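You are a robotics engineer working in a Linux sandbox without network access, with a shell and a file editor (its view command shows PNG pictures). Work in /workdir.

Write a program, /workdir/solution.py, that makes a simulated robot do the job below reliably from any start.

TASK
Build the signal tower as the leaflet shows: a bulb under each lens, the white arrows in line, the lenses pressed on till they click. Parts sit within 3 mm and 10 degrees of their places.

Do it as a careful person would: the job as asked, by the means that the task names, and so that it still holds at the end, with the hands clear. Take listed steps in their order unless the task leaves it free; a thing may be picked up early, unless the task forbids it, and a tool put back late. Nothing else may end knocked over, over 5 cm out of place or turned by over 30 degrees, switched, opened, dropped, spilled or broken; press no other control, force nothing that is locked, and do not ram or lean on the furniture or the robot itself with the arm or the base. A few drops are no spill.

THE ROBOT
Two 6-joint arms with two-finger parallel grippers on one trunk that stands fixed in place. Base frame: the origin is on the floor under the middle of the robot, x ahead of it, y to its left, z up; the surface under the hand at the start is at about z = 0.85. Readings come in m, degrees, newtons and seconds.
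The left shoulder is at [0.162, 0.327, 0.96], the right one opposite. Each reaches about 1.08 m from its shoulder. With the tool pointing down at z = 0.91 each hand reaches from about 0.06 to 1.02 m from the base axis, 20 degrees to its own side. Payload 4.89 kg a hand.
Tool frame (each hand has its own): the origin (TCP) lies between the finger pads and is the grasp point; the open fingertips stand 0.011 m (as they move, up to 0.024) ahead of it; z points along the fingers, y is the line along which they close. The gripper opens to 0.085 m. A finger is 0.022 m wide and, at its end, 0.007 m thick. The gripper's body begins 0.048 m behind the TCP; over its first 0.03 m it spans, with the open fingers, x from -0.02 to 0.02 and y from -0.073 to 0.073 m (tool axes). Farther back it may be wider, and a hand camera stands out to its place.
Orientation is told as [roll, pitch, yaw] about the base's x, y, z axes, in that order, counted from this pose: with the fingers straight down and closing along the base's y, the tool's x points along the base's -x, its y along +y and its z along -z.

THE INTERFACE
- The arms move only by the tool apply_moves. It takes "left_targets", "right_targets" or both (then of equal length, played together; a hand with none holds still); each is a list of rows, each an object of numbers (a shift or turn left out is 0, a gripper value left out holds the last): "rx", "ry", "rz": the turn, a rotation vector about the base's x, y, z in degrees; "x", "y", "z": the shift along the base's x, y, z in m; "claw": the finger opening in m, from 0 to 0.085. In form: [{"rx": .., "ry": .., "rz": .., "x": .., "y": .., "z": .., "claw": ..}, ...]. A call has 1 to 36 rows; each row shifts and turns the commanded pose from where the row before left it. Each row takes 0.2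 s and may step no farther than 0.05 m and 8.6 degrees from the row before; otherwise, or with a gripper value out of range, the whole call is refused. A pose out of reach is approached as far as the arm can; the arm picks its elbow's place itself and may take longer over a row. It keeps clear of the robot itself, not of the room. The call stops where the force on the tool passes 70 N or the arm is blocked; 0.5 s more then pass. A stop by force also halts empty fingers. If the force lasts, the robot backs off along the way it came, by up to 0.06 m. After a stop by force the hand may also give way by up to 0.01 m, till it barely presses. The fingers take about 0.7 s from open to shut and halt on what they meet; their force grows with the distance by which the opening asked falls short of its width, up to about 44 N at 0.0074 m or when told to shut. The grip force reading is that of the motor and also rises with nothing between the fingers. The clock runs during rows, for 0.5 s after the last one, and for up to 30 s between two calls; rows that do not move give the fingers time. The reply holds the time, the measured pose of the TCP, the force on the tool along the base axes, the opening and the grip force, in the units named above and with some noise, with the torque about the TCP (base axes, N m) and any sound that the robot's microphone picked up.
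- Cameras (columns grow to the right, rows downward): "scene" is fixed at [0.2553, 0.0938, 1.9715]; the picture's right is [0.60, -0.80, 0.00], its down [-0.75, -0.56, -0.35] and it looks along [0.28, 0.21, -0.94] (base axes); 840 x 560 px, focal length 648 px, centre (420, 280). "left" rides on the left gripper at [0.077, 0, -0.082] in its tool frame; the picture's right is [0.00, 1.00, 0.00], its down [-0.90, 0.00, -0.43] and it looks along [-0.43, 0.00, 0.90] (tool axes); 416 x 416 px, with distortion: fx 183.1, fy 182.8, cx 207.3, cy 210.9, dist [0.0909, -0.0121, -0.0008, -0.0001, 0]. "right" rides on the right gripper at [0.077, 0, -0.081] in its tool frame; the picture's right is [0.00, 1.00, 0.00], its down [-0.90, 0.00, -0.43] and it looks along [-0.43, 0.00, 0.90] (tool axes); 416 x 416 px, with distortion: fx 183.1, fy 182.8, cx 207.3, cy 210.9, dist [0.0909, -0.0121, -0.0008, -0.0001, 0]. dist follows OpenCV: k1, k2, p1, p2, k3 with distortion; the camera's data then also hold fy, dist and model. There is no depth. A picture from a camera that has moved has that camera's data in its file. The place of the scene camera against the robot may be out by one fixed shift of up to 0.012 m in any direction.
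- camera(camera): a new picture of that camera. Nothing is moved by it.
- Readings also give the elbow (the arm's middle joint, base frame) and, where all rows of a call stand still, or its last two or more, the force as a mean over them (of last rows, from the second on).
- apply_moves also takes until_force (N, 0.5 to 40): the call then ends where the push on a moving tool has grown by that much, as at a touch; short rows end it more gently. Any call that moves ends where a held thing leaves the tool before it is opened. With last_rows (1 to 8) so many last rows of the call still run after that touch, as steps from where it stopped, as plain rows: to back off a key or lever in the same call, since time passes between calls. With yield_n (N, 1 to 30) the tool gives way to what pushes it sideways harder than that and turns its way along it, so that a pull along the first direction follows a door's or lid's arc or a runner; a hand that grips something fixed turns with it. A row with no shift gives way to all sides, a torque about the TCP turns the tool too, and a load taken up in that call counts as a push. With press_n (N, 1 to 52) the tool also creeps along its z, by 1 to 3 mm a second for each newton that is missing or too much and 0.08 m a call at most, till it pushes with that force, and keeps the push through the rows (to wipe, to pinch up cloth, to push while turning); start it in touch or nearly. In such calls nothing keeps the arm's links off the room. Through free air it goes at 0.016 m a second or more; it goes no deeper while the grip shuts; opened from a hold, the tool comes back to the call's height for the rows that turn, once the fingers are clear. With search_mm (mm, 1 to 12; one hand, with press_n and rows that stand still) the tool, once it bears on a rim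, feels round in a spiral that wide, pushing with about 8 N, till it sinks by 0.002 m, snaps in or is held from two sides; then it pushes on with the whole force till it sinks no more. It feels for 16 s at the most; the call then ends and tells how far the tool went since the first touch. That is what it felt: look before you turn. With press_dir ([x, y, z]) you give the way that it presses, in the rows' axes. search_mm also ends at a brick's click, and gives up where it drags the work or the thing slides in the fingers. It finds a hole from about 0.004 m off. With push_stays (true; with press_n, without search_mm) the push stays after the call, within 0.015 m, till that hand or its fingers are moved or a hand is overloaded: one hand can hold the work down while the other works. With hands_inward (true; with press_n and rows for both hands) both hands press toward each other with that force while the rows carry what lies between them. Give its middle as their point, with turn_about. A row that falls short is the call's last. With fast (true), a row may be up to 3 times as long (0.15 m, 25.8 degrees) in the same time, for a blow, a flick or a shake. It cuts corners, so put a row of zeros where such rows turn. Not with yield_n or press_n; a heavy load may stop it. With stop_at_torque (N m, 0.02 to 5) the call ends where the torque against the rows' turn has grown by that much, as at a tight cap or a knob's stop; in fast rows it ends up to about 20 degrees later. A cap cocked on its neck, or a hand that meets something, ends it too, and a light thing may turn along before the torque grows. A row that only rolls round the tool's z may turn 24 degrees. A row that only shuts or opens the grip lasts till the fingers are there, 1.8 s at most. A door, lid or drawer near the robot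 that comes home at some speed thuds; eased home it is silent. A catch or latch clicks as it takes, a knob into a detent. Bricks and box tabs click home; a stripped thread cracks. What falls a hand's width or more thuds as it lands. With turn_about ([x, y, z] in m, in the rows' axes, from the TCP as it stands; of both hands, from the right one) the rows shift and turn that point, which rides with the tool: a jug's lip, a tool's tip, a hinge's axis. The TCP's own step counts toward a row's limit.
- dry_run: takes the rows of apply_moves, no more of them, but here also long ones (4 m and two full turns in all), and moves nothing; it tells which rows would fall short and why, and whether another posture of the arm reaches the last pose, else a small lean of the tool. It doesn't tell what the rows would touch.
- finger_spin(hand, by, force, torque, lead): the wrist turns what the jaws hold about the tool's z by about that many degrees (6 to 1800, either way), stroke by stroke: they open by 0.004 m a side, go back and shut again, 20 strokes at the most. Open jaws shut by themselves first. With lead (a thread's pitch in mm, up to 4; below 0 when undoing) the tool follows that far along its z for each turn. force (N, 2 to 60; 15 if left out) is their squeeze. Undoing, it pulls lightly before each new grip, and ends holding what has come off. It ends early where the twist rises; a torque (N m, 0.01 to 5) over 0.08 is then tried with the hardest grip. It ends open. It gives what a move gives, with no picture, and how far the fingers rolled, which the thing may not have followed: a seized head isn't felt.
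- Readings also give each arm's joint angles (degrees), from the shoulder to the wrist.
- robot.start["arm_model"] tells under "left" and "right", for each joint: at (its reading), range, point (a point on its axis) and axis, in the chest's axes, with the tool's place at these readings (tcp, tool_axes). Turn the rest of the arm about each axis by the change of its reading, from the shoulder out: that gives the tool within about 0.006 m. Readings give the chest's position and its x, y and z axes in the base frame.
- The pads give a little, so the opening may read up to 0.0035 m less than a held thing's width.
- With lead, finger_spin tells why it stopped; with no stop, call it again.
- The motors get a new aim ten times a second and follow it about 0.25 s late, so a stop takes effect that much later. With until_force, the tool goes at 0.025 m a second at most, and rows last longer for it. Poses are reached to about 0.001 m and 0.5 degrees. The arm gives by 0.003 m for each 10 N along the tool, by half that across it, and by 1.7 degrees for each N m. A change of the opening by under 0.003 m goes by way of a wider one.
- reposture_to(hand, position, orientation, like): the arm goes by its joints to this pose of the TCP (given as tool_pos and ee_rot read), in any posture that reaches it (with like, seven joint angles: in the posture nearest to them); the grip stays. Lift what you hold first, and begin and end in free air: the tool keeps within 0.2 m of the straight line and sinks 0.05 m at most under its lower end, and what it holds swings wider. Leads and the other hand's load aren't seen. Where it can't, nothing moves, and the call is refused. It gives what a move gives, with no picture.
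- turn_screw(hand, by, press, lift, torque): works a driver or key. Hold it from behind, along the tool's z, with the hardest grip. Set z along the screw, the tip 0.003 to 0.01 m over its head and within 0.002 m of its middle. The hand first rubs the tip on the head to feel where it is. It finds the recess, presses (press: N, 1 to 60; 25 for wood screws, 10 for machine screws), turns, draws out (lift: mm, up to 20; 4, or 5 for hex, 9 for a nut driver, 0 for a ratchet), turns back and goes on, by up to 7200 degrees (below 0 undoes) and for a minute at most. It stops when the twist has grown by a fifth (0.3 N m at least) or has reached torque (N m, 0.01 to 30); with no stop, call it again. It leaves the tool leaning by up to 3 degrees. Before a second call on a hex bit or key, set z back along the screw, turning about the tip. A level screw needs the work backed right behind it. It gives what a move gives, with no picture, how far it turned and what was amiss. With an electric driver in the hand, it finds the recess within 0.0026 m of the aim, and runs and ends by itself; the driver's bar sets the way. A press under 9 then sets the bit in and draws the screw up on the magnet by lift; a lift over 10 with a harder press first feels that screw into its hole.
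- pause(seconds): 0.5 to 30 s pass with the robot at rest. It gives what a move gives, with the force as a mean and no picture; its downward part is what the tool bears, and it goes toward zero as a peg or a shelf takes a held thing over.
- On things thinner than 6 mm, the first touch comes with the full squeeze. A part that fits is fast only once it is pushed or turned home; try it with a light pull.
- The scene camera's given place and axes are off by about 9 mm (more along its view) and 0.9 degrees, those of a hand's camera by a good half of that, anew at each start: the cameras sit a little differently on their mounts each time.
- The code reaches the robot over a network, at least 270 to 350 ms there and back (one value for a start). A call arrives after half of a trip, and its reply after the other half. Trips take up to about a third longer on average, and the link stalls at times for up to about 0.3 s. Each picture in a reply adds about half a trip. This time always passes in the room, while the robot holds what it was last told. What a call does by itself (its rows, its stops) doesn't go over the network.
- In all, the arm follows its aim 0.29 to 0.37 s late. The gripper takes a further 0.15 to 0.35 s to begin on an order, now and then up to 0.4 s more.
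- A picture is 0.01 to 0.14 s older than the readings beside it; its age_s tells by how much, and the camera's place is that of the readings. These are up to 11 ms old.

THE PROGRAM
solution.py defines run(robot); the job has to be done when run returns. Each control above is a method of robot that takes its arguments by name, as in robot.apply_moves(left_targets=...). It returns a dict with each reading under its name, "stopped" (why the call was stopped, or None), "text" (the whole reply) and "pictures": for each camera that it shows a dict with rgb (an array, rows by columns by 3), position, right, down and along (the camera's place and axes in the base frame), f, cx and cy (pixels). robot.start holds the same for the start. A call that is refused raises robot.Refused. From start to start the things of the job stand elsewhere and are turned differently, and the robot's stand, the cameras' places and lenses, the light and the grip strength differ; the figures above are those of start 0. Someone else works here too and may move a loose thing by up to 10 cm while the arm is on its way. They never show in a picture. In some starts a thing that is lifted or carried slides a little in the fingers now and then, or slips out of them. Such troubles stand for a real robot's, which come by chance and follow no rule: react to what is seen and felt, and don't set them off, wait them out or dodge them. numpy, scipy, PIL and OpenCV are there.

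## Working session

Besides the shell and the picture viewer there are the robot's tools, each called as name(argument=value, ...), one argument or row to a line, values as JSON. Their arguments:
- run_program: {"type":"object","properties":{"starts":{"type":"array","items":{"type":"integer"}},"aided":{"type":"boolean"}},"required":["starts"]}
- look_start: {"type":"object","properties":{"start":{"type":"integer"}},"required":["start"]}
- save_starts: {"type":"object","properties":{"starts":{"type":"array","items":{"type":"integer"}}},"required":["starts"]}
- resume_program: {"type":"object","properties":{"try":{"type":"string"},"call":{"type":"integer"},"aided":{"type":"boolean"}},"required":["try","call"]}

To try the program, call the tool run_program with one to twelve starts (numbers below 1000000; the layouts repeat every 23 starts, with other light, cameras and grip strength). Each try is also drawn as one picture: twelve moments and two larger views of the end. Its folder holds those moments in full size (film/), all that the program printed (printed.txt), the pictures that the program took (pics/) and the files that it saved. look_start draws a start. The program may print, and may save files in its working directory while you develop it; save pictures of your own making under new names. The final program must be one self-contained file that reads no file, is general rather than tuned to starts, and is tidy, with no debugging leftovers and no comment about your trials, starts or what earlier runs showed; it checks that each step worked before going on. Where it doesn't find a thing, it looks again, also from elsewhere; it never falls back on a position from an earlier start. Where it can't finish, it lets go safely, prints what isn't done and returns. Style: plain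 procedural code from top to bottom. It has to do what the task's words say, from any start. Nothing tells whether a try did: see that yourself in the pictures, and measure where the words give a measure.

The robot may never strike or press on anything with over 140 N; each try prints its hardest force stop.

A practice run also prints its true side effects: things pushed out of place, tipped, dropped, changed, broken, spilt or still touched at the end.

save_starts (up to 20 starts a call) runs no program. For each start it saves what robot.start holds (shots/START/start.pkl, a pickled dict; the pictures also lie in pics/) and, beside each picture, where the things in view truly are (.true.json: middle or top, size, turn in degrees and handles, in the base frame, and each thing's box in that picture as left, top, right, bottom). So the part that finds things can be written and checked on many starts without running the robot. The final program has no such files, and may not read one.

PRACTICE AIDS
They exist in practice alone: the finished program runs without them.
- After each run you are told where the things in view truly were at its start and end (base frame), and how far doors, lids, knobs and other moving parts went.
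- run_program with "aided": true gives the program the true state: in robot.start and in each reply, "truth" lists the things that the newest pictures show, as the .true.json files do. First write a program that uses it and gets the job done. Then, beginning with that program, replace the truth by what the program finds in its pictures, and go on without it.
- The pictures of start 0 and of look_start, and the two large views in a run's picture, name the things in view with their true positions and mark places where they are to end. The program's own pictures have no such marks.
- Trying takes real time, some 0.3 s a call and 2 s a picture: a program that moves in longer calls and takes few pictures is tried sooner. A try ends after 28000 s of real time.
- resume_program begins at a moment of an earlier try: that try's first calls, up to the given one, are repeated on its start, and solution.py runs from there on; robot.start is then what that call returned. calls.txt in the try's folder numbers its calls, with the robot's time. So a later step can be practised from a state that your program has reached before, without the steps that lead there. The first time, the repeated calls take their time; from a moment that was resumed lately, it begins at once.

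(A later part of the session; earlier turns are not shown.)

```bash
cd /workdir && cat src/d_find.py src/c_vision.py
```

```text
# ---------------------------------------------------------------- finding things

def colour_map(view, kind):
    """How surely each pixel has the part's colour."""
    if kind not in view:
        hue, saturation, value = cv2.split(cv2.cvtColor(cv2.GaussianBlur(view["rgb"], (0, 0), 0.6), cv2.COLOR_RGB2HSV))
        low, high = HUES[kind]
        off_hue = np.abs(wrap(hue - (low + high) / 2)) - (high - low) / 2
        vivid = ramp(saturation, 0.13, 0.26) * ramp(saturation * value, 0.04, 0.08)
        view[kind] = np.float32(ramp(off_hue, 3, -1) * vivid)
    return view[kind]


def likeness(part, view, places):
    """How much the view looks as if the part stood at each of the places (0 to 1), and whether it shows them."""
    kind, eye = part["kind"], eye_in_part(part, view)
    pixels, middle = project(view, places), project(view, part["middle"])
    shown = in_sight(view, pixels)
    if not shown.any() or np.abs(middle - view["centre"]).max() > 1.2 * view["centre"].max():
        return np.zeros(len(places)), np.zeros(len(places), bool)
    corners = np.array(list(itertools.product((-1, 1), repeat=3))) * [RADIUS[kind], RADIUS[kind], HEIGHT[kind] / 2]
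    half = int(min(90, np.abs(project(view, part["middle"] + corners @ part["axes"].T) - middle).max())) + 3
    patch = np.stack(np.meshgrid(*[np.arange(-half, half + 1)] * 2), axis=-1)
    material = cast(kind, eye, rays_through(view, middle + patch) @ part["axes"]).reshape(patch.shape[:2])
    window = cv2.dilate(np.float32(material != NOTHING), np.ones((3, 3)), iterations=2 + half // 15)
    shade = np.float32([0.65, 0.15, 0.4, 0.7, 0.55, 0.35, 0.1])[material]
    shade = (shade - np.average(shade, weights=window)) * window
    coloured = np.float32((material == COLOUR) | (material == INSIDE))

    low = np.floor(pixels[shown].min(axis=0)) - 1
    size = np.ceil(pixels[shown].max(axis=0) - low).astype(int) + 2 + 2 * half

    def correlate(image, template):
        area = cv2.getRectSubPix(image, tuple(map(int, size)), tuple(low - half + (size - 1) / 2))
        return sample(cv2.matchTemplate(area, np.float32(template), cv2.TM_CCORR), pixels - low)

    grey = np.minimum(brightness(view["rgb"]), 0.7)
    spread = correlate(grey ** 2, window) - correlate(grey, window) ** 2 / window.sum()
    score = correlate(grey, shade) / np.sqrt((np.abs(spread) + 0.002 * window.sum()) * np.sum(shade ** 2) + 1e-9)
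    if kind != "foot":
        colour = colour_map(view, kind)
        overlap = 2 * correlate(colour, coloured) / (coloured.sum() + correlate(colour, window) + 2)
        score = overlap if kind == "bulb" else (score + overlap) / 2
    return score * shown, shown


def grid(xs, ys):
    return np.stack(np.meshgrid(xs, ys, [0.0], indexing="ij"), axis=-1)[:, :, 0]


def fit_loose(part, views, reaches=(5, 3, 2, 1.5)):
    """Fits a part at rest. A bulb is too faint to show a small tilt: it is taken to stand or to lie flat."""
    freedom = None
    if part["kind"] == "bulb":
        freedom = freedoms(np.diag([0.01, 0.01, 0.0006]), [0.3 * UP] if part["axes"][2, 2] < 0.7 else [])
    return fit_edges(part, views, freedom, reaches)


def agreement(part, views):
    """The part's likeness in each of the views that show it."""
    scores = [likeness(part, view, part["middle"][None]) for view in views]
    return [score[0] for score, shown in scores if shown[0]]


def identify(job, kind, views, near, radius):
    """The part that best explains the views near a place, whichever way up it rests; None if there is none."""
    steps = np.arange(-radius, radius, 0.001 if kind == "bulb" else 0.002)
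    spots = (grid(steps, steps) + [near[0], near[1], job["board_origin"][2]]).reshape(-1, 3)
    if on_tower(job, near):
        spots = np.vstack([spots + (to_board(job, seat_of(job))[2] + rise) * UP for rise in (0, COLLAR)])
    else:
        beyond = outside_board(job, spots)
        on_flange = np.linalg.norm(to_board(job, spots), axis=1) < RADIUS["foot"]
        spots = np.vstack([spots[beyond > -0.006], spots[beyond < 0.006] + BOARD_THICKNESS * UP,
                           spots[on_flange] + 2 * BOARD_THICKNESS * UP])
    axes = [UP] + [heading(degrees) for degrees in range(0, 360, 30)]
    if kind != "bulb":
        axes += [-UP] + [sign * turn(heading(degrees), 17) @ UP for degrees in range(0, 360, 60) for sign in (1, -1)]
    guesses = []
    for axis in axes:
        places = spots + half_height(kind, axis) * UP
        guess = make_part(kind, places.mean(axis=0), axis)
        total = sum(likeness(guess, view, places)[0] for view in views)
        guesses.append((total.max(), make_part(kind, places[total.argmax()], axis)))
    guesses = [guess for _, guess in sorted(guesses, key=lambda guess: -guess[0])[:4]]
    if kind != "bulb":
        guesses.append(make_part(kind, guesses[0]["middle"], -guesses[0]["axes"][:, 2]))
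    best, best_score = None, 0.0
    for guess in guesses:
        part, matched = fit_loose(guess, views, (3, 2, 2, 1.5))
        scores = agreement(part, views)
        if scores and max(scores) > 0.55 and matched > 0.3 and np.mean(scores) + matched > best_score:
            best, best_score = dict(part, score=np.mean(scores)), np.mean(scores) + matched
    return best


def find_arrow(part, views):
    """The part with its x axis through its white arrow; None if the views don't show that."""
    kind = part["kind"]
    degrees = np.arange(360)
    outward = np.array([heading(d) for d in degrees]) @ part["axes"].T
    total, weight = np.zeros(360), np.zeros(360)
    for view in views:
        grey, eye = brightness(view["rgb"]), camera_pose(view)[0]
        contrasts = []
        for broad, tip in ARROWS[kind]:
            heights = (broad + np.array([0.15, 0.35, 0.55]) * (tip - broad)) / 1000 - HEIGHT[kind] / 2
            ring = part["middle"] + 0.0253 * outward + heights[:, None, None] * part["axes"][:, 2]
            pixels = project(view, ring)
            line = sample(grey, pixels).mean(axis=0)
            line = np.mean([np.roll(line, k) for k in range(-3, 4)], axis=0)
            beside = np.maximum(np.roll(line, 14), np.roll(line, -14))
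            contrasts.append((line - beside) / (line + beside + 0.1))
        square = np.sum(outward * unit(eye - ring[1]), axis=1) * in_sight(view, pixels[1])
        share = ramp(square, 0.1, 0.4)
        total += share * (np.min(contrasts, axis=0) + np.mean(contrasts, axis=0)) / 2
        weight += share
    score = total / (weight + 0.15)
    peak = score.argmax()
    if score[peak] < 0.13:
        return None
    around = peak + np.arange(-8, 9)
    centre = np.average(around, weights=np.maximum(score[around % 360] - score[peak] / 2, 0))
    return dict(part, axes=part["axes"] @ turn(UP, centre), arrow=True)


def coloured_spots(job, kind, views):
    """Places near the board that show the part's colour though no such part is known there, the best first."""
    known = job["parts"] + [seated(job, step) for step in range(job["done"])]
    known += [as_held(job["load"], *tool_pose(job))] if job["load"] else []
    known = [part["middle"] for part in known if part["kind"] == kind]
    found = []
    for view in views:
        _, _, stats, middles = cv2.connectedComponentsWithStats(np.uint8(colour_map(view, kind) > 0.3))
        eye = camera_pose(view)[0]
        for area, ray in zip(stats[1:, cv2.CC_STAT_AREA], rays_through(view, np.nan_to_num(middles))[1:]):
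            explained = any(np.linalg.norm(np.cross(place - eye, ray)) < 0.65 * HEIGHT[kind] for place in known)
            if explained or ray[2] > -0.35:
                continue
            distance = (job["board_origin"][2] + 0.025 - eye[2]) / ray[2]
            size = np.sqrt(area) * distance / view["focal"][0] / RADIUS[kind]
            local = to_board(job, eye + distance * ray)
            if 0.3 < size < 3 and local[0] > -0.4 and inside_zone(local) > 0:
                found.append((eye + distance * ray, min(size, 1.5)))
    spots = []
    while found:
        groups = [[f for f in found if np.linalg.norm(f[0] - place) < RADIUS[kind] + 0.015] for place, _ in found]
        group = max(groups, key=lambda members: sum(size for _, size in members))
        spots.append(np.mean([place for place, _ in group], axis=0))
        found = [f for f in found if not any(f is member for member in group)]
    return spots


def note_parts(job, views):
    """Notes the loose parts that the views show at new places."""
    for kind in dict.fromkeys(STEPS[job["done"]:]):
        found = [identify(job, kind, views, spot, 0.03) for spot in coloured_spots(job, kind, views)[:6]]
        for part in sorted(filter(None, found), key=lambda part: -part["score"]):
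            is_new = all(np.linalg.norm(part["middle"] - other["middle"]) > 1.8 * RADIUS[kind]
                         for other in job["parts"] if other["kind"] == kind)
            if is_new and part["score"] > (0.18 if kind == "bulb" else 0.45):
                job["parts"].append(part)


def forget(job, part):
    job["parts"] = [other for other in job["parts"] if other is not part]


def find_clutter(job, views):
    """Dark, tall things round the board as upright cylinders (x, y, radius, top): what no view sees through."""
    cell = 0.002
    cells = job["board_origin"] + grid(np.arange(-0.25, ZONE_FAR + 0.02, cell),
                                       np.arange(-ZONE_LEFT, ZONE_LEFT - 0.04, cell)) @ job["board_axes"].T
    light = [ramp(cv2.morphologyEx(view["rgb"].min(axis=2), cv2.MORPH_OPEN, np.ones((3, 3))), 0.35, 0.6)
             for view in views]

    def see_through(places, heights):
        through, seen = 0.1, 0.1
        for (view, image), height in itertools.product(zip(views, light), heights):
            pixels = project(view, places + height * UP)
            shown = in_sight(view, pixels)
            through, seen = through + sample(image, pixels) * shown, seen + shown
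        return np.sqrt(through / seen)

    clear = np.float32(np.minimum(see_through(cells, np.arange(0.035, 0.1, 0.015)), 0.7))
    distance = np.linalg.norm(grid(*[np.arange(-16, 17) * cell] * 2), axis=2)
    disc, ring = np.float32(distance < TUBE_RADIUS), np.float32(np.abs(distance - TUBE_RADIUS - 0.003) < 0.003)
    inner, outer = (cv2.filter2D(clear, -1, region / region.sum()) for region in (disc, ring))
    score = (outer - inner) / (inner + 0.3) * (inner < 0.42) * (outside_board(job, cells) > 0)
    clutter = []
    while score.max() > 0.13:
        best = np.unravel_index(score.argmax(), score.shape)
        apart, top = np.linalg.norm(cells - cells[best], axis=2), TUBE_HEIGHT
        inside = apart < TUBE_RADIUS
        while top < ZONE_ROOF and see_through(cells[inside], [top]).mean() < inner[best] + 0.25:
            top += 0.004
        clutter.append((*cells[best][:2], TUBE_RADIUS + 0.001, job["board_origin"][2] + top + 0.003))
        score[apart < 2 * TUBE_RADIUS] = 0
    return clutter


def find_boards(views):
    """Likely poses (place, degrees) of the kit board: an oblong darker than the table, black in its middle."""
    cell = 0.005
    cells = grid(np.arange(0.1, 1.3, cell), np.arange(-1.0, 1.0, cell)) + (TABLE_HEIGHT + BOARD_THICKNESS) * UP
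    around = grid(*[np.arange(-55, 56) * cell] * 2)
    greys = [cv2.GaussianBlur(brightness(view["rgb"]), (0, 0), 1) for view in views]

    def seen(shift):
        pixels = [project(view, cells + shift) for view in views]
        return np.array([np.where(in_sight(v, at), sample(g, at), np.nan) for v, g, at in zip(views, greys, pixels)])

    def count(signs, region):
        image = np.float32(np.nan_to_num(signs).max(axis=0))
        return cv2.filter2D(image, -1, np.float32(region), borderType=cv2.BORDER_CONSTANT)

    scores, angles = [], np.arange(0, 180, 3)
    for degrees in angles:
        outline = 0
        for side in (0, 1):
            outward = heading(degrees + 90 * side)
            ahead, behind = seen(0.008 * outward), seen(-0.008 * outward)
            within = np.abs(around @ np.cross(UP, outward)) < BOARD_HALF[1 - side]
            for sign, outer, inner in ((1, ahead, behind), (-1, behind, ahead)):
                edge = within * ramp(np.abs(sign * around @ outward - BOARD_HALF[side]), cell, 0)
                outline += count(ramp(outer / (inner + 0.01), 1.05, 1.2) * ramp(outer, 0.45, 0.6), edge)
        scores.append(outline * cell / (4 * BOARD_HALF.sum()))
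    distance, grey = np.linalg.norm(around, axis=2), seen(0)
    flange, table = distance < 0.045, (distance > 0.1) & (distance < 0.25)
    score = (np.max(scores, axis=0) * np.minimum(count(ramp(grey, 0.55, 0.4), flange / flange.sum()) / 0.7, 1)
             * np.minimum(count(ramp(grey, 0.6, 0.75), table / table.sum()) / 0.4, 1)
             * np.minimum(count(ramp(np.abs(grey - 0.6), 0.25, 0.15), (distance < 0.08) & ~flange) / 350, 1))
    boards = []
    while len(boards) < 3 and score.max() > 0.15:
        best = np.unravel_index(score.argmax(), score.shape)
        boards.append((cells[best], angles[np.argmax(scores, axis=0)[best]]))
        score[np.linalg.norm(cells - cells[best], axis=2) < 0.1] = 0
    return boards


# ---------------------------------------------------------------- pictures

def ramp(value, zero, one):
    return np.clip((value - zero) / (one - zero), 0, 1)


def make_view(job, camera, picture):
    """A picture scaled so that the table top is a neutral 1, with its camera's data."""
    rgb = picture["rgb"].astype(np.float32)
    colours = rgb[::4, ::4].reshape(-1, 3)
    colours = colours[colours.max(axis=1) < 253]
    ranked = colours[np.argsort(colours.min(axis=1))]
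    white = ranked[int(0.62 * len(ranked)):int(0.88 * len(ranked))].mean(axis=0)
    view = {"camera": camera, "rgb": rgb / white, "given_place": np.array(picture["position"], float),
            "given_axes": frame_about(picture["along"], picture["right"]),
            "focal": np.array([picture["f"], picture.get("fy", picture["f"])]),
            "centre": np.array([picture["cx"], picture["cy"]]),
            "dist": np.array(picture.get("dist", np.zeros(5)), float),
            "mount": job["mount"][camera], "hidden": np.zeros(rgb.shape[:2], np.float32)}
    if camera in HANDS:
        view["tool"] = read_pose(job["reply"], camera)
        place, axes = job["camera"][camera]
        for low, high in hand_boxes(job["reply"][camera + "_finger_gap"]):
            corners = (np.array(list(itertools.product(*zip(low, high)))) - place) @ axes
            view = masked(view, view["given_place"] + corners @ view["given_axes"].T)
        view["hidden"] = cv2.dilate(view["hidden"], np.ones((3, 3)))
        view["hidden"][int(0.88 * rgb.shape[0]):] = 1
    return view


def masked(view, points):
    """The view without what lies behind the hull of these points."""
    hull = cv2.convexHull(np.round(project(view, points)).astype(np.int32))
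    return dict(view, hidden=cv2.fillConvexPoly(view["hidden"].copy(), hull, 1.0))


def take_view(job, camera):
    return make_view(job, camera, job["robot"].camera(camera=camera)["pictures"][camera])


def camera_pose(view, change=0.0):
    """Where the camera really is: as given, corrected for how it sits on its mount."""
    mount = view["mount"] + change
    return (view["given_place"] + view["given_axes"] @ mount[:3],
            view["given_axes"] @ cv2.Rodrigues(mount[3:])[0])


def project(view, points, change=0.0):
    place, axes = camera_pose(view, change)
    seen = (points - place) @ axes
    depth = np.maximum(seen[..., 2], 1e-3)
    x, y = seen[..., 0] / depth, seen[..., 1] / depth
    k1, k2, p1, p2, k3 = view["dist"]
    rr = np.minimum(x * x + y * y, 3.0)
    gain = 1 + rr * (k1 + rr * (k2 + rr * k3)) + np.clip(2 * p1 * y + 2 * p2 * x, -0.1, 0.1)
    return np.stack([x * gain + p2 * rr, y * gain + p1 * rr], axis=-1) * view["focal"] + view["centre"]


def rays_through(view, pixels):
    flat = ((np.asarray(pixels, float) - view["centre"]) / view["focal"]).reshape(-1, 1, 2)
    flat = cv2.undistortPoints(flat, np.eye(3), view["dist"])[:, 0]
    return unit(np.c_[flat, np.ones(len(flat))]) @ camera_pose(view)[1].T


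def sample(image, pixels, outside=0.0):
    """The image's values at any array of pixels."""
    flat = np.clip(pixels.reshape(-1, 2), -9, 9999).astype(np.float32)
    padded = np.pad(flat, ((0, 256 - len(flat) % 256), (0, 0))).reshape(-1, 256, 2)
    values = cv2.remap(image, padded, None, cv2.INTER_LINEAR, borderValue=(outside,) * 4)
    return values.reshape((-1,) + image.shape[2:])[:len(flat)].reshape(pixels.shape[:-1] + image.shape[2:])


def in_sight(view, pixels):
    return sample(view["hidden"], pixels, 1.0) < 0.01


def brightness(rgb):
    return rgb @ np.float32([0.3, 0.55, 0.15])


def tint(rgb, kind):
    """How much of the part's colour a pixel holds."""
    r, g, b = rgb[..., 0], rgb[..., 1], rgb[..., 2]
    if kind == "green":
        return g - (r + b) / 2
    return r - (g + b) / 2 if kind == "red" else (r + g) / 2 - b


# ---------------------------------------------------------------- fitting the outlines to pictures

def eye_in_part(part, view):
    """The camera's place in the frame of the part's outline, in mm."""
    return 1000 * ((camera_pose(view)[0] - part["middle"]) @ part["axes"] + HEIGHT[part["kind"]] / 2 * UP)


def cast(kind, eye, rays):
    """The material that each ray meets first."""
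    nearest, material = np.full(len(rays), np.inf), np.full(len(rays), NOTHING)
    rise = np.where(np.abs(rays[:, 2]) < 1e-9, 1e-9, rays[:, 2])
    a, b, c = rays[:, 0] ** 2 + rays[:, 1] ** 2 + 1e-12, rays[:, :2] @ eye[:2], eye[:2] @ eye[:2]
    for (r0, h0, _), (r1, h1, stuff) in zip(OUTLINE[kind], OUTLINE[kind][1:]):
        if h0 == h1:
            t = (h0 - eye[2]) / rise
            rr = (a * t + 2 * b) * t + c
            hit = (rr - r0 ** 2) * (rr - r1 ** 2) <= 0
        else:
            slope = (r1 - r0) / (h1 - h0)
            at_eye = r0 + slope * (eye[2] - h0)
            qa, qb, qc = a - (slope * rise) ** 2, b - at_eye * slope * rise, c - at_eye ** 2
            root = qb * qb - qa * qc
            t = (-qb - np.sign(h1 - h0) * np.sqrt(np.maximum(root, 0))) / qa
            h = eye[2] + t * rise
            hit = (root > 0) & ((h - h0) * (h - h1) <= 0)
        hit &= (t > 0) & (t < nearest)
        nearest[hit], material[hit] = t[hit], stuff
    return material


def visible_edges(part, view):
    """Points where two materials meet in the view: place and crossing direction (part frame), materials."""
    kind, eye = part["kind"], eye_in_part(part, view)
    points, tangents = [], []
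    for (r0, h0, _), (r1, h1, _) in zip(OUTLINE[kind], OUTLINE[kind][1:]):
        around = np.linspace(0, 2 * np.pi, int(14 * np.sqrt(r0)), endpoint=False)
        heights = np.full(len(around), float(h0))
        if r0 == r1 and h1 > h0 and np.hypot(*eye[:2]) > r0:
            levels = np.arange(h0 + 1, h1, 0.45 * np.sqrt(r0))
            limbs = np.arctan2(eye[1], eye[0]) + np.arccos(r0 / np.hypot(*eye[:2])) * np.array([-1, 1])
            around, heights = np.r_[around, np.repeat(limbs, len(levels))], np.r_[heights, levels, levels]
        points.append(np.c_[r0 * np.cos(around), r0 * np.sin(around), heights])
        tangents.append(np.where((heights == h0)[:, None], np.c_[-np.sin(around), np.cos(around), 0 * around], UP))
    points = np.vstack(points)
    rays = unit(points - eye)
    across = unit(np.cross(rays, np.vstack(tangents)))
    probes = np.vstack([rays + pixels / view["focal"][0] * across for pixels in (-1.5, -0.02, 0.02, 1.5)])
    wide_before, before, after, wide_after = cast(kind, eye, probes).reshape(4, -1)
    keep = (before != after) & (wide_before == before) & (wide_after == after) & (np.maximum(before, after) < SHADED)
    return points[keep] / 1000 - HEIGHT[kind] / 2 * UP, across[keep], before[keep], after[keep]


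def measure_edges(part, view, reach, held=False):
    """Looks for each expected edge within 'reach' pixels: points, normals, offsets found, weights."""
    points, across, before, after = visible_edges(part, view)
    pixels = project(view, part["middle"] + points @ part["axes"].T)
    keep = in_sight(view, pixels) | (held & (before != NOTHING) & (after != NOTHING))
    points, across, before, after, pixels = (a[keep] for a in (points, across, before, after, pixels))
    places, across = part["middle"] + points @ part["axes"].T, across @ part["axes"].T
    along = project(view, places + 1e-3 * np.cross(across, places - camera_pose(view)[0])) - pixels
    normals = unit(along[:, ::-1] * [1, -1])
    normals *= np.sign(np.sum(normals * (project(view, places + 1e-4 * across) - pixels), axis=1))[:, None]

    shifts = np.arange(-reach - 1, reach + 1.01, 0.5)
    strips = sample(view["rgb"], pixels[:, None] + shifts[:, None] * normals[:, None])
    change = strips[:, 2:] - strips[:, :-2]
    lighter = ((before == BLACK) * 1.0 - (after == BLACK))[:, None]
    more_colour = ((after == COLOUR) * 1.0 - (before == COLOUR))[:, None]
    response = lighter * brightness(change) + more_colour * tint(change, part["kind"])
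    response = np.where((lighter == 0) & (more_colour == 0), np.abs(brightness(change)), response)
    shifts = shifts[2:-2]
    left, middle, right = response[:, :-2], response[:, 1:-1], response[:, 2:]
    peaks = np.where((middle >= left) & (middle > right), np.maximum(middle, 0), 0)
    best = np.arange(len(peaks)), np.argmax(np.sqrt(peaks) * np.exp(-0.5 * (shifts / reach) ** 2), axis=1)
    bend = np.minimum(left[best] - 2 * middle[best] + right[best], -1e-6)
    offsets = shifts[best[1]] + np.clip(0.25 * (left[best] - right[best]) / bend, -0.25, 0.25)
    return points, normals, offsets, ramp(peaks[best], 0.015, 0.09)


def moved(part, change):
    """The part shifted by change[:3] and turned about its middle by change[3:6]."""
    return dict(part, middle=part["middle"] + change[:3], axes=cv2.Rodrigues(change[3:6])[0] @ part["axes"])


def fit_edges(part, views, freedom=None, reaches=(5, 3, 2, 1.5), held=False):
    """Moves the part till its edges lie on the pictures' edges. Gives it and the share of edges matched.

    The columns of 'freedom' are the changes allowed, each at its likely size: a shift, a turn, and
    a change of the camera's mount, which is written back.
    """
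    if freedom is None:
        freedom = freedoms(0.01 * np.eye(3), 0.3 * part["axes"].T[:2])
    total, matched = np.zeros(freedom.shape[1]), 0.0
    for reach in reaches:
        slopes, offsets, weights = [], [], []
        for view in views:
            points, normals, found, weight = measure_edges(part, view, reach, held)
            along_normal = []
            for change in [np.zeros(12), *(0.01 * freedom.T)]:
                other = moved(part, change)
                pixels = project(view, other["middle"] + points @ other["axes"].T, change[6:])
                along_normal.append(np.sum(pixels * normals, axis=1))
            slopes.append((np.array(along_normal[1:]) - along_normal[0]).T / 0.01)
            offsets.append(found)
            weights.append(weight)
        slopes, offsets, weights = np.vstack(slopes), np.concatenate(offsets), np.concatenate(weights)
        if len(offsets) < 8:
            return part, 0.0
        step = np.zeros_like(total)
        for spread in reach * np.array([1, 0.6, 0.4, 0.3, 0.3]):
            weighted = slopes.T * (weights / (1 + ((offsets - slopes @ step) / spread) ** 2) ** 2) * 4
            step = np.linalg.solve(weighted @ slopes + np.eye(len(step)), weighted @ offsets - total)
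        total += step
        part = moved(part, freedom @ step)
        views[0]["mount"] += (freedom @ step)[6:]
        matched = np.mean(weights * (np.abs(offsets - slopes @ step) < 0.7))
    return part, matched


def freedoms(shifts=(), turns=(), mount=False):
    columns = [np.r_[shift, np.zeros(9)] for shift in shifts]
    columns += [np.r_[np.zeros(3), axis, np.zeros(6)] for axis in turns]
    if mount:
        columns += list(np.diag([0] * 6 + [0.004] * 3 + [0.008] * 3)[6:])
    return np.array(columns).T
```

```bash
cd /workdir && cat src/g_plan.py dev/x8.py dev/replay.py dev/ed.py dev/build.sh dev/tr.sh
```

```text
# ---------------------------------------------------------------- choosing a grip

@functools.cache
def all_grips(kind):
    """Grips across the part, from any side and at any slant, best where the camera sees its side; and by its ends."""
    grips = []
    for (height, depth, aside, cost), lean in itertools.product(
            BULB_HOLDS if kind == "bulb" else LENS_HOLDS, np.arange(-180, 180, 7.5)):
        held = np.array([aside, 0, fingertip(2 * RADIUS[kind]) - depth])
        for spin in range(-180, 180, 15):
            axes = turn((0, 1, 0), lean) @ np.diag([1.0, -1.0, -1.0]) @ turn(UP, spin)
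            grips.append({"kind": kind, "middle": held + (HEIGHT[kind] / 2 - height) * axes[:, 2], "axes": axes,
                          "width": 2 * RADIUS[kind], "cost": cost + 40 * max(0, axes[0, 2])})
        for side in (90, -90):
            grips.append({"kind": kind, "middle": np.array([aside, 0, fingertip(HEIGHT[kind]) - depth + 0.001]),
                          "axes": turn((0, 1, 0), lean) @ turn((1, 0, 0), side), "width": HEIGHT[kind],
                          "cost": cost if kind == "bulb" else cost + 80})
    return grips


def pose_cost(job, place, axes, spheres, posts):
    """How unwelcome it is to work at a pose; infinite where the hand has no room or the arm no reach."""
    if axes[2, 2] > -0.58 or abs(axes[2, 1]) > 0.45:
        return np.inf
    higher = place + 0.06 * way_up(axes)
    spare = min(spare_reach(job, place, axes), spare_reach(job, higher, axes))
    if spare < 0:
        return np.inf
    ground, things = np.minimum(*(clearance(job, at, axes, spheres, posts) for at in (place, higher)))
    if ground < 0.0012 or things < 0.002:
        return np.inf
    return (0.7 * angle_between(axes[:, 2], -UP) + 6000 * max(0, 0.01 - things) + 4000 * max(0, 0.005 - ground)
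            + 2000 * max(0, 0.012 - spare))


def usable_grips(job, part):
    """The grips by which the hand can take the part where it lies, the best first."""
    posts, usable, spheres = obstacles(job, part), [], {}
    for grip in all_grips(part["kind"]):
        pose = tool_for(part, grip)
        for play, extra in ((0.025, 0), (0.013, 20), (0.007, 60)):
            opening = grip["width"] + play
            if opening not in spheres:
                spheres[opening] = hand_spheres(opening)
            cost = grip["cost"] + extra + pose_cost(job, *pose, spheres[opening], posts)
            if part["arrow"]:
                cost += 0.4 * min(60, angle_between(grip["axes"][:, 0], np.array([1.0, 0, 0])))
            if cost < np.inf:
                cost += 100 * sum(np.linalg.norm(place - pose[0]) < 0.02 and np.trace(axes.T @ pose[1]) > 2.85
                                  for place, axes in job["failed"])
                usable.append(dict(grip, opening=opening, cost=cost))
    return sorted(usable, key=lambda grip: grip["cost"])


def best_move(job, part, grips, goals):
    """The cheapest pair of a grip and a goal at which that grip can let go; None if there is none.

    A lying goal is rolled about its own axis so that the hand comes from above.
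    """
    posts, best, least = obstacles(job, part), None, np.inf
    for grip in grips:
        if grip["cost"] >= least:
            break
        spheres, roll = None, frame_about(grip["axes"][:, 2], (0.01, 0, -1)).T @ grip["axes"]
        for goal in goals:
            if abs(goal["axes"][2, 2]) < 0.5:
                goal = dict(goal, axes=goal["axes"] @ roll)
            place, axes = tool_for(goal, grip)
            turning = 3 - np.trace(goal["axes"].T @ part["axes"])
            cost = grip["cost"] + goal["cost"] + 5 * turning
            if axes[2, 2] < -0.55 and cost + 0.7 * angle_between(axes[:, 2], -UP) < least:
                if spheres is None:
                    spheres = hand_spheres(grip["width"] + RELEASE_PLAY)
                cost += pose_cost(job, place, axes, spheres, posts)
                if cost < least:
                    best, least = (grip, goal), cost
    return best


def tower_goals(job):
    goal = dict(seated(job, job["done"]), cost=0)
    if goal["kind"] != "bulb":
        return [goal]
    return [dict(goal, axes=goal["axes"] @ turn(UP, degrees)) for degrees in range(0, 360, 30)]


def free_spots(job, part):
    """Level places with room round them, in easy reach and near the part, with their costs; the best first."""
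    spots = job["board_origin"] + grid(np.arange(-0.15, 0.05, 0.02), np.arange(-0.24, 0.25, 0.02)) @ job["board_axes"].T
    beyond = outside_board(job, spots)
    spots = np.vstack([spots[beyond > 0.045], spots[beyond < -0.04] + BOARD_THICKNESS * UP])
    cost = 2000 * np.maximum(0, 0.09 - post_distance(obstacles(job, part), spots))
    cost += 60 * np.linalg.norm(spots - part["middle"], axis=1)
    for hand in {job["hand"], job["hands"][0]}:
        reach = np.linalg.norm(spots - job["arm"][hand]["base"], axis=1)
        cost += 400 * np.maximum(0, np.abs(reach - 0.6) - 0.12)
    best = []
    for _ in range(4):
        best.append((spots[cost.argmin()], cost.min()))
        cost[np.linalg.norm(spots - best[-1][0], axis=1) < 0.07] = np.inf
    return best


def resting_goals(job, part, tilt):
    """Poses to leave the part in for a better grip: upright and turned like the foot, or ready to be tipped up."""
    kind, posts, goals = part["kind"], obstacles(job, part), []
    tipping = [grip for grip in all_grips(kind)
               if abs(grip["axes"][1, 1]) > 0.99 and 0.6 < grip["axes"][2, 2] * (1 if tilt > 90 else -1) < 0.8]
    spheres = hand_spheres(2 * RADIUS[kind] + 0.025)
    for (spot, cost), degrees in itertools.product(free_spots(job, part), range(-180, 180, 30)):
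        axes = job["board_axes"] @ turn(UP, 180 + degrees) @ turn((0, 1, 0), -tilt)
        goal = {"kind": kind, "middle": spot + half_height(kind, axes[:, 2]) * UP, "axes": axes}
        if tilt:
            cost += min(pose_cost(job, *tool_for(goal, grip), spheres, posts) for grip in tipping)
        elif kind != "bulb" and upright(part):
            cost += 0.3 * abs(degrees)
        goals.append(dict(goal, cost=cost))
    return goals


def resting_move(job, part, grips):
    """A grip and a free spot on which it can leave the part, as nearly upright as may be."""
    moves = (best_move(job, part, grips, resting_goals(job, part, tilt)) for tilt in (0, 90, 180))
    return next(filter(None, moves), None)


def plan_move(job, part):
    """A grip and a goal: the tower if one grip can do that, else a place and a pose from which it is easier."""
    if not upright(part):
        part["axes"] = frame_about(part["axes"][:, 2], UP + [0.01, 0, 0])
    grips, plan = usable_grips(job, part), None
    if part["kind"] == "bulb" or part["arrow"]:
        plan = best_move(job, part, [grip for grip in grips if grip["axes"][2, 2] < -0.91], tower_goals(job))
    return plan or resting_move(job, part, grips)


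def fingertips_on(point, bearing, lean):
    """The pose in which the nearly shut fingers touch a point from above."""
    axes = turn(UP, bearing) @ TOOL_DOWN @ turn((0, 1, 0), lean)
    return point - axes @ [-0.011 * np.sign(lean), 0, fingertip(PRESSING_GAP)], axes


def plan_drag(job, part):
    """A pose with the fingertips on a hemmed-in part and a stroke toward more room; None if there is none."""
    kind, axis = part["kind"], part["axes"][:, 2]
    posts, spheres, ways = obstacles(job, part), hand_spheres(PRESSING_GAP), []
    for degrees in range(0, 360, 15):
        track = part["middle"] + np.outer(np.arange(0, 0.081, 0.01), heading(degrees))
        gaps = post_distance(posts, track)
        if outside_board(job, track[0]) > 0:
            gaps[:3] = np.minimum(gaps, outside_board(job, track))[:3]
        in_reach = 0.95 - np.linalg.norm(track - job["arm"][job["hand"]]["base"], axis=1)
        room = np.min([gaps, inside_zone(to_board(job, track)), in_reach], axis=0)
        if gaps[1:].min() > min(gaps[0] - 0.002, RADIUS[kind]) and room[-1] > room[0]:
            ways.append((room[-1], heading(degrees)))
    top = part["middle"] + half_height(kind, axis) * UP
    for (_, way), lean in itertools.product(sorted(ways, key=lambda way: -way[0])[:5], (0, 12, -12, 25, -25, 45, -45)):
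        poses = [fingertips_on(top - DRAG_STROKE / 4 * way + aside * np.cross(UP, way), bearing, lean)
                 for bearing in range(0, 360, 15) for aside in (0, -0.008, 0.008)]
        costs = [sum(pose_cost(job, place + share * DRAG_STROKE * way, axes, spheres, posts) for share in (0, 0.5, 1))
                 for place, axes in poses]
        if min(costs) < np.inf:
            return (*poses[np.argmin(costs)], DRAG_STROKE * way)
    return None


from replay import *
import copy
s=module('src_024'); ft=s.follow_tower; ims=[]; data=[]
def draw(v,p,col,im):
    pts=s.visible_edges(p,v)[0]; px=s.project(v,p['middle']+pts@p['axes'].T)
    for q in px: cv2.circle(im,tuple(np.round((q+.5)*4).astype(int)),1,col,-1)
def hook(job,views,hiding):
    data.append(copy.deepcopy(({k:x for k,x in job.items() if k not in('robot','views')},views,hiding)))
    v=views[0]; raw=cv2.resize(np.clip(v['rgb']**.6*220,0,255).astype(np.uint8),None,fx=4,fy=4,interpolation=cv2.INTER_CUBIC); im=raw.copy()
    draw(v,s.tower_top(job),(255,0,0),im); ft(job,views,hiding); draw(v,s.tower_top(job),(0,255,255),im)
    ims.append(np.hstack([raw[700:1400,480:1180],im[700:1400,480:1180]]))
    if len(ims)==3: raise End()
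s.follow_tower=hook
try: s.run(Replay('024_start136'))
except End as e: print(e)
pickle.dump(data,open('snap/follow_136.pkl','wb'))
cv2.imwrite('../v/a.png',np.vstack(ims[:2])[...,::-1])
import sys,glob,pickle,types,numpy as np,cv2
sys.path.insert(0,'/workdir/dev')
from mont import mont,lab
np.set_printoptions(precision=1,suppress=True,linewidth=200)
def module(d='src',extra=()):
    s=types.ModuleType('s')
    for f in sorted(glob.glob(f'/workdir/{d}/*.py'))+list(extra): exec(compile(open(f).read(),f,'exec'),s.__dict__)
    return s
class End(BaseException): pass
class Replay:
    class Refused(Exception): pass
    def __init__(s,run):
        D=pickle.load(open(f'/workdir/runs/{run}/log.pkl','rb')); s.start=D['start']; s.log=D['log']; s.i=0; s.truth=None
    def __getattr__(s,n):
        def f(**k):
            if s.i>=len(s.log) or s.log[s.i][0]!=n: raise End(f'diverged at {s.i+1}')
            r=s.log[s.i][2]; s.i+=1
            if n=='camera': s.truth=r.get('truth'); s.pic=r['pictures'][k['camera']]
            return r
        return f
import re
def sub(f,a,b):
    f='/workdir/'+f; t=open(f).read(); assert t.count(a)==1,(f,a,t.count(a)); open(f,'w').write(t.replace(a,b))
def fn(f,name,new):
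    "replace a top-level function"
    f='/workdir/'+f; t=open(f).read(); m=re.search(r'^def %s\(.*?(?=^\S|\Z)'%name,t[:],re.S|re.M); assert m,name
    tail=m.group(0)[len(m.group(0).rstrip('\n')):]
    open(f,'w').write(t[:m.start()]+(new.strip('\n')+tail if new.strip() else '')+t[m.end():])
#!/bin/bash
# build.sh [extra dev files...]
cd /workdir; cat src/*.py "$@" > solution.py; python3 -m py_compile solution.py && wc -l solution.py
#!/bin/bash
# tr.sh run from_s to_s : trace between times
python3 - "$@" <<'P'
import sys,re
run,a,b=sys.argv[1],float(sys.argv[2]),float(sys.argv[3]); full=len(sys.argv)>4
t=0
for l in open(f'/workdir/runs/{run}/trace.txt'):
    m=re.search(r'@(\d+)s',l)
    if m and not l.startswith(' '): t=int(m.group(1))
    if a<=t<=b and (full or not re.match(r'\s*(pic|identify|note_parts|use_hand|tower)',l)):
        l=re.sub(r' cpu[\d.]+|None |heard=None|\[\d views\] ?|\'','',l.rstrip())
        print(l[:230])
P
```

```bash
cd /workdir && ls -t dev | head -20; ls dev/snap | head -80 | tr '\n' ' '; grep -l "load_" dev/*.py; cat dev/trace.py
```

```text
t28.py
snap
x8.py
x2.py
t27.py
t26.py
t25.py
t23.py
t24.py
x7.py
t22.py
res.py
trace.py
t21.py
x6.py
t20.py
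x5.py
t19.py
mc1.txt
mc2.py
clut_017_start16.pkl clut_017_start22.pkl clut_017_start31.pkl clut_017_start32.pkl clut_017_start34.pkl clut_017_start39.pkl clut_017_start40.pkl clut_017_start42.pkl clut_017_start43.pkl clut_017_start45.pkl clut_017_start60.pkl clut_017_start62.pkl clut_018_start100.pkl clut_018_start101.pkl clut_018_start102.pkl clut_018_start103.pkl clut_018_start104.pkl clut_018_start105.pkl clut_018_start106.pkl clut_018_start107.pkl clut_018_start108.pkl clut_018_start109.pkl clut_018_start110.pkl clut_018_start45.pkl follow_136.pkl job_017_start60.pkl load_015_start1.pkl load_015_start10.pkl load_015_start11.pkl load_015_start14.pkl load_015_start16.pkl load_015_start17.pkl load_015_start19.pkl load_015_start2.pkl load_015_start20.pkl load_015_start5.pkl load_015_start8.pkl load_015_start9.pkl load_016_start12.pkl load_016_start13.pkl load_016_start15.pkl load_016_start16.pkl load_016_start18.pkl load_016_start21.pkl load_016_start22.pkl load_016_start26.pkl load_016_start37.pkl load_016_start4.pkl load_017_start16.pkl load_017_start22.pkl load_017_start31.pkl load_017_start32.pkl load_017_start34.pkl load_017_start39.pkl load_017_start40.pkl load_017_start42.pkl load_017_start43.pkl load_017_start45.pkl load_017_start60.pkl load_017_start62.pkl near_017_start16.pkl near_017_start22.pkl near_017_start34.pkl near_017_start42.pkl near_017_start60.pkl near_018_start103.pkl near_018_start107.pkl near_018_start108.pkl near_018_start109.pkl near_018_start45.pkl plan_015_start16.pkl plan_022_start120.pkl plan_023_start124.pkl route_022_start111.pkl route_022_start112.pkl route_022_start113.pkl route_022_start114.pkl route_022_start115.pkl route_022_start116.pkl route_022_start117.pkl dev/t14.py
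dev/t17.py
dev/x1.py
dev/x3.py


# ======== dev only
import pickle as _pk, time as _tm, traceback as _tb
_LOG=[]; _T=[]; _DEPTH=[0]; _TRUTH=[None]
def _pd(p):
    return '%s(%.1f %.1f %.1f t%.0f a%.0f%s%s)'%(p['kind'],*(p['middle']*1000),angle_between(p['axes'][:,2],UP),azimuth(p['axes'][:,0] if p['axes'][2,2]>.8 else p['axes'][:,2]),'*' if p.get('arrow') else '',' s%.2f'%p['score'] if 'score' in p else '')
def _err(p):
    c=[t for t in (_TRUTH[0] or []) if t['name'].startswith(p['kind'])]
    if not c: return ''
    t=min(c,key=lambda t:np.linalg.norm(t['centre']-p['middle']))
    return ' ERR%s t%s a%.0f'%(np.round((p['middle']-t['centre'])*1000,1).tolist(),t.get('tilt'),wrap((t.get('yaw') or 0)-90))
def _d(x):
    if isinstance(x,dict) and 'width' in x: return 'grip(%.1f %.1f %.1f lean%.1f spin%.0f w%.3f c%.0f)'%(*(x['middle']*1000),np.degrees(np.arctan2(-x['axes'][0,2],-x['axes'][2,2])),np.degrees(np.arctan2(-x['axes'][1,0],-x['axes'][1,1])),x.get('opening',0),x['cost'])
    if isinstance(x,dict): return _pd(x) if 'kind' in x else ('view' if 'rgb' in x else '')
    if isinstance(x,(list,tuple)): return '[%d views]'%len(x) if len(x) and isinstance(x[0],dict) and 'rgb' in x[0] else '['+' '.join(map(_d,x[:6]))+']'
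    if isinstance(x,np.ndarray): return str(np.round(x,3).tolist()) if x.ndim==1 else ''
    if isinstance(x,float): return '%.4f'%x
    return str(x)
def _say(t): _T.append('  '*_DEPTH[0]+t)
def _wrap(name):
    f=globals()[name]
    def g(job,*a,**k):
        n=len(_T); _say('%s %s'%(name,' '.join(map(_d,a)))); _DEPTH[0]+=1; c=_tm.process_time()
        try: r=f(job,*a,**k)
        finally: _DEPTH[0]-=1
        x=''
        if name in('examine','pick_up'): x=_pd(a[0])+_err(a[0])
        if name=='identify' and r: x=_err(r)
        if name=='note_parts': x=' '.join(map(_pd,job['parts']))
        if name=='measure_load' and job['load']: h=as_held(job['load'],*tool_pose(job)); x=_d(job['load'])+_pd(h)+_err(h)
        if name=='calibrate': x=_d(job['board_origin']*1000)+_d(job['mount'][job['hand']]*1000)+_d(job['offset'][job['hand']]*1000)
        if name=='follow_tower': _T[n]='  '*_DEPTH[0]+'tower'; x=_d(job['board_origin']*1000)
        if name in('look_at','travel') and r or name=='note_parts' and len(_T)==n+1: del _T[n]
        else: _T[n]+=' -> %s %s @%.0fs cpu%.1f'%(_d(r),x,job['reply']['time'],_tm.process_time()-c)
        return r
    globals()[name]=g
for _n in 'survey calibrate use_hand examine identify note_parts plan_move pick_up measure_load lower set_down insert finish_step click_home press_again follow_tower recover put_away look_at travel drag'.split():
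    if _n in globals(): _wrap(_n)
class _R:
    def __init__(s,r): s.r=r; s.start=r.start; s.Refused=r.Refused
    def __getattr__(s,n):
        def f(**k):
            try: r=getattr(s.r,n)(**k)
            except s.Refused as e: _say('REFUSED %s'%e); raise
            _LOG.append((n,k,r))
            if n=='camera':
                _TRUTH[0]=r.get('truth')
                if _T and _T[-1].strip().startswith('pic'): _T[-1]+=' #%d'%len(_LOG)
                else: _say('pic #%d'%len(_LOG))
            elif r.get('stopped') or r.get('heard') or 'press_n' in k:
                h='left' if 'left_targets' in k else 'right'
                _say('#%d %s %s pos%s F%s gap%s heard=%s'%(len(_LOG),{a:b for a,b in k.items() if 'targets' not in a and 'dir' not in a},'touch' if 'as was asked' in str(r.get('stopped')) else (r.get('stopped') or '')[:200],r[h+'_tool_pos'],r[h+'_contact_force'],r[h+'_finger_gap'],r.get('heard')))
                if 'search_mm' in k: _say(str({a:b for a,b in r.items() if not a.startswith(('left','right','chest')) and a not in('text','truth','pictures','time')}))
            return {a:b for a,b in r.items() if a!='truth'}
        return f
_run=run
def run(robot):
    try: _run(_R(robot))
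    except Exception: print(_tb.format_exc()[-900:]); _say(_tb.format_exc())
    print('heard',[(i+1,r['heard']) for i,(n,k,r) in enumerate(_LOG) if r.get('heard')])
    open('trace.txt','w').write('\n'.join(_T)+'\n')
    if type(robot).__name__!='Replay': _pk.dump(dict(start=robot.start,log=_LOG),open('log.pkl','wb'))
```

```bash
cd /workdir && dev/tr.sh 024_start136 170 365 | head -70
```

```text
insert green(529.0 370.8 962.1 t0 a-179*) -> False  @212s
  measure_load view -> grip(-0.6 0.0 9.4 lean-0.4 spin0 w0.075 c0)green(529.1 371.0 986.6 t0 a-179) @165s
  lower green(531.9 368.1 962.1 t0 a-179*) 0.0120 0.0043 -> 0.0080  @170s
    #63 {until_force: 2} touch pos[0.5325, 0.3667, 0.979] F[0.2, 0.3, 0.2] gap0.0495 
  measure_load view -> grip(-0.6 -0.2 9.5 lean-0.3 spin0 w0.075 c0)green(531.6 368.2 986.1 t0 a-180) @174s
  lower green(530.1 368.0 962.1 t0 a-179*) 0.0120 0.0043 -> 0.0060  @180s
    #68 {until_force: 2} touch pos[0.5309, 0.3682, 0.9771] F[-0.2, 0.7, 0.4] gap0.0495 
  measure_load view -> grip(-0.3 -0.0 9.4 lean-0.4 spin0 w0.075 c0)green(532.7 368.1 986.5 t0 a-180) @184s
  lower green(534.1 368.2 962.1 t0 a-179*) 0.0120 0.0043 -> 0.0074  @190s
    #73 {until_force: 2} touch pos[0.5348, 0.368, 0.9784] F[0.0, 0.4, 0.7] gap0.0495 
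  measure_load view -> grip(-0.5 -0.3 9.4 lean-0.3 spin0 w0.075 c0)green(532.2 367.7 986.2 t0 a-179) @194s
  lower green(527.9 368.1 962.1 t0 a-179*) 0.0120 0.0043 -> 0.0063  @200s
    #78 {until_force: 2} touch pos[0.5294, 0.3683, 0.9773] F[0.7, 0.9, 1.1] gap0.0495 
  measure_load view -> grip(-0.9 0.2 9.1 lean-0.4 spin0 w0.075 c0)green(532.1 368.5 986.4 t1 a-180) @204s
  lower green(537.0 368.3 962.1 t0 a-179*) 0.0120 0.0043 -> 0.0076  @210s
    #83 {until_force: 2} touch pos[0.5373, 0.3675, 0.9783] F[0.8, -0.1, -0.4] gap0.0495 
put_away green(630.7 186.8 875.0 t0 a-94* s0.83) -> True  @230s
  set_down green(543.9 228.4 887.1 t0 a-179) -> True  @230s
    measure_load view -> grip(-0.2 0.2 8.9 lean-0.3 spin-0 w0.075 c0)green(542.6 228.2 947.6 t0 a-180) @216s
    lower green(543.9 228.4 887.1 t0 a-179) 0.0060 -> 0.0003  @224s
      #88 {until_force: 2} touch pos[0.5447, 0.2272, 0.8958] F[0.4, 0.4, 1.0] gap0.0495 
examine green(543.9 228.4 887.1 t0 a-179) -> green(543.6 228.1 886.9 t0 a-179* s0.83) @236s
plan_move green(543.6 228.1 886.9 t0 a-179* s0.83) -> [grip(0.0 0.0 9.0 lean-0.0 spin-0 w0.075 c0) green(532.6 368.3 962.1 t0 a-179*)]  @236s
insert green(532.6 368.3 962.1 t0 a-179*) -> True  @309s
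  measure_load view -> grip(-0.8 0.1 3.9 lean0.2 spin-0 w0.075 c0)green(533.7 368.2 991.9 t0 a-179) @261s
  lower green(532.1 368.2 962.1 t0 a-179*) 0.0120 0.0043 -> 0.0079  @266s
    #105 {until_force: 2} touch pos[0.5328, 0.3675, 0.9734] F[-0.2, 0.2, 0.1] gap0.0491 
  measure_load view -> grip(-0.8 0.1 3.9 lean0.2 spin-0 w0.075 c0)green(532.3 368.6 985.6 t0 a-179) @270s
  lower green(530.5 368.3 962.1 t0 a-179*) 0.0120 0.0043 -> 0.0077  @276s
    #110 {until_force: 2} touch pos[0.5304, 0.3659, 0.9732] F[-0.5, -0.1, 1.4] gap0.0491 
  measure_load view -> grip(-0.8 0.1 3.9 lean0.2 spin-0 w0.075 c0)green(532.7 368.3 985.7 t0 a-180) @280s
  lower green(534.9 368.3 962.1 t0 a-179*) 0.0120 0.0043 -> 0.0076  @285s
    #115 {until_force: 2} touch pos[0.5349, 0.3678, 0.9731] F[0.5, -0.1, 0.1] gap0.0491 
  measure_load view -> grip(-0.8 0.1 3.9 lean0.2 spin-0 w0.075 c0)green(532.7 367.4 986.0 t0 a-180) @289s
  lower green(528.3 368.2 962.1 t0 a-179*) 0.0120 0.0043 -> 0.0063  @295s
    #120 {until_force: 2} touch pos[0.5287, 0.368, 0.9718] F[0.3, 0.9, 0.3] gap0.0491 
  measure_load view -> grip(-1.0 0.2 13.8 lean-6.5 spin0 w0.075 c0)green(532.4 368.0 976.7 t7 a-179) @299s
  lower green(537.1 368.4 962.1 t0 a-179*) 0.0120 0.0043 -> 0.0053  @306s
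finish_step  -> False  @319s
```

```bash
cd /workdir/dev && cat x3.py t17.py; ls snap | grep load_ | wc -l; ls ../runs | tail -50 | tr '\n' ' '
```

```text
# snapshots of measure_load
from replay import *
import copy
s=module(sys.argv[1]); pm=s.measure_load
def hook(job,view):
    data.append(copy.deepcopy(({k:x for k,x in job.items() if k!='robot'},view,job['robot'].truth))); return pm(job,view)
s.measure_load=hook
for run in sys.argv[2:]:
    data=[]
    try: s.run(Replay(run))
    except End as e: print(run,e)
    except Exception as e: print(run,repr(e))
    pickle.dump(data,open(f'snap/load_{run}.pkl','wb'))
from replay import *
s=module()
ims=[]
for f in sorted(glob.glob('snap/load_01[67]*.pkl')):
  for n,(job,view,truth) in enumerate(pickle.load(open(f,'rb'))):
    place,axes=s.tool_pose(job); part=s.as_held(job['load'],place,axes)
    c=[t for t in truth if t['name'].startswith(part['kind'])]
    t=min(c,key=lambda t:np.linalg.norm(t['centre']-part['middle']))
    shifts=[*(axes.T*[[0.0007],[0.0003],[0.0007]]),0.003*s.way_up(axes)]
    fr=s.freedoms(shifts,[(0.012 if part['kind']=='bulb' else 0.05)*axes[:,1]])
    res=[]
    for sl in (0,0.005,0.01,0.015,0.02):
        p,m=s.fit_edges(dict(part,middle=part['middle']-sl*s.way_up(axes)),[view],fr,(6,4,3,2,1.5),held=True)
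        res.append((m,(p['middle']-t['centre'])[2]*1000))
    res=np.array(res); b=res[:,0].argmax()
    if abs(res[b,1])>2.3 or abs(res[0,1])>2.3 or res[0,0]<0.45 or (np.abs(res[:,1])>3.5).any() and res[np.abs(res[:,1])>3.5,0].max()>res[b,0]-0.1:
        print(f[10:-4],n,part['kind'],' '.join('%.2f/%.1f'%tuple(r) for r in res))
34
018_start102 018_start103 018_start104 018_start105 018_start106 018_start107 018_start108 018_start109 018_start110 018_start45 019_start60 020_start60 021_start3 021_start8 022_start111 022_start112 022_start113 022_start114 022_start115 022_start116 022_start117 022_start118 022_start119 022_start120 022_start121 022_start122 023_start123 023_start124 023_start125 023_start126 023_start127 023_start128 023_start129 023_start130 023_start131 023_start132 023_start133 023_start134 024_start135 024_start136 024_start137 024_start140 024_start141 024_start142 024_start144 024_start148 024_start150 024_start154 024_start157 024_start171 
```

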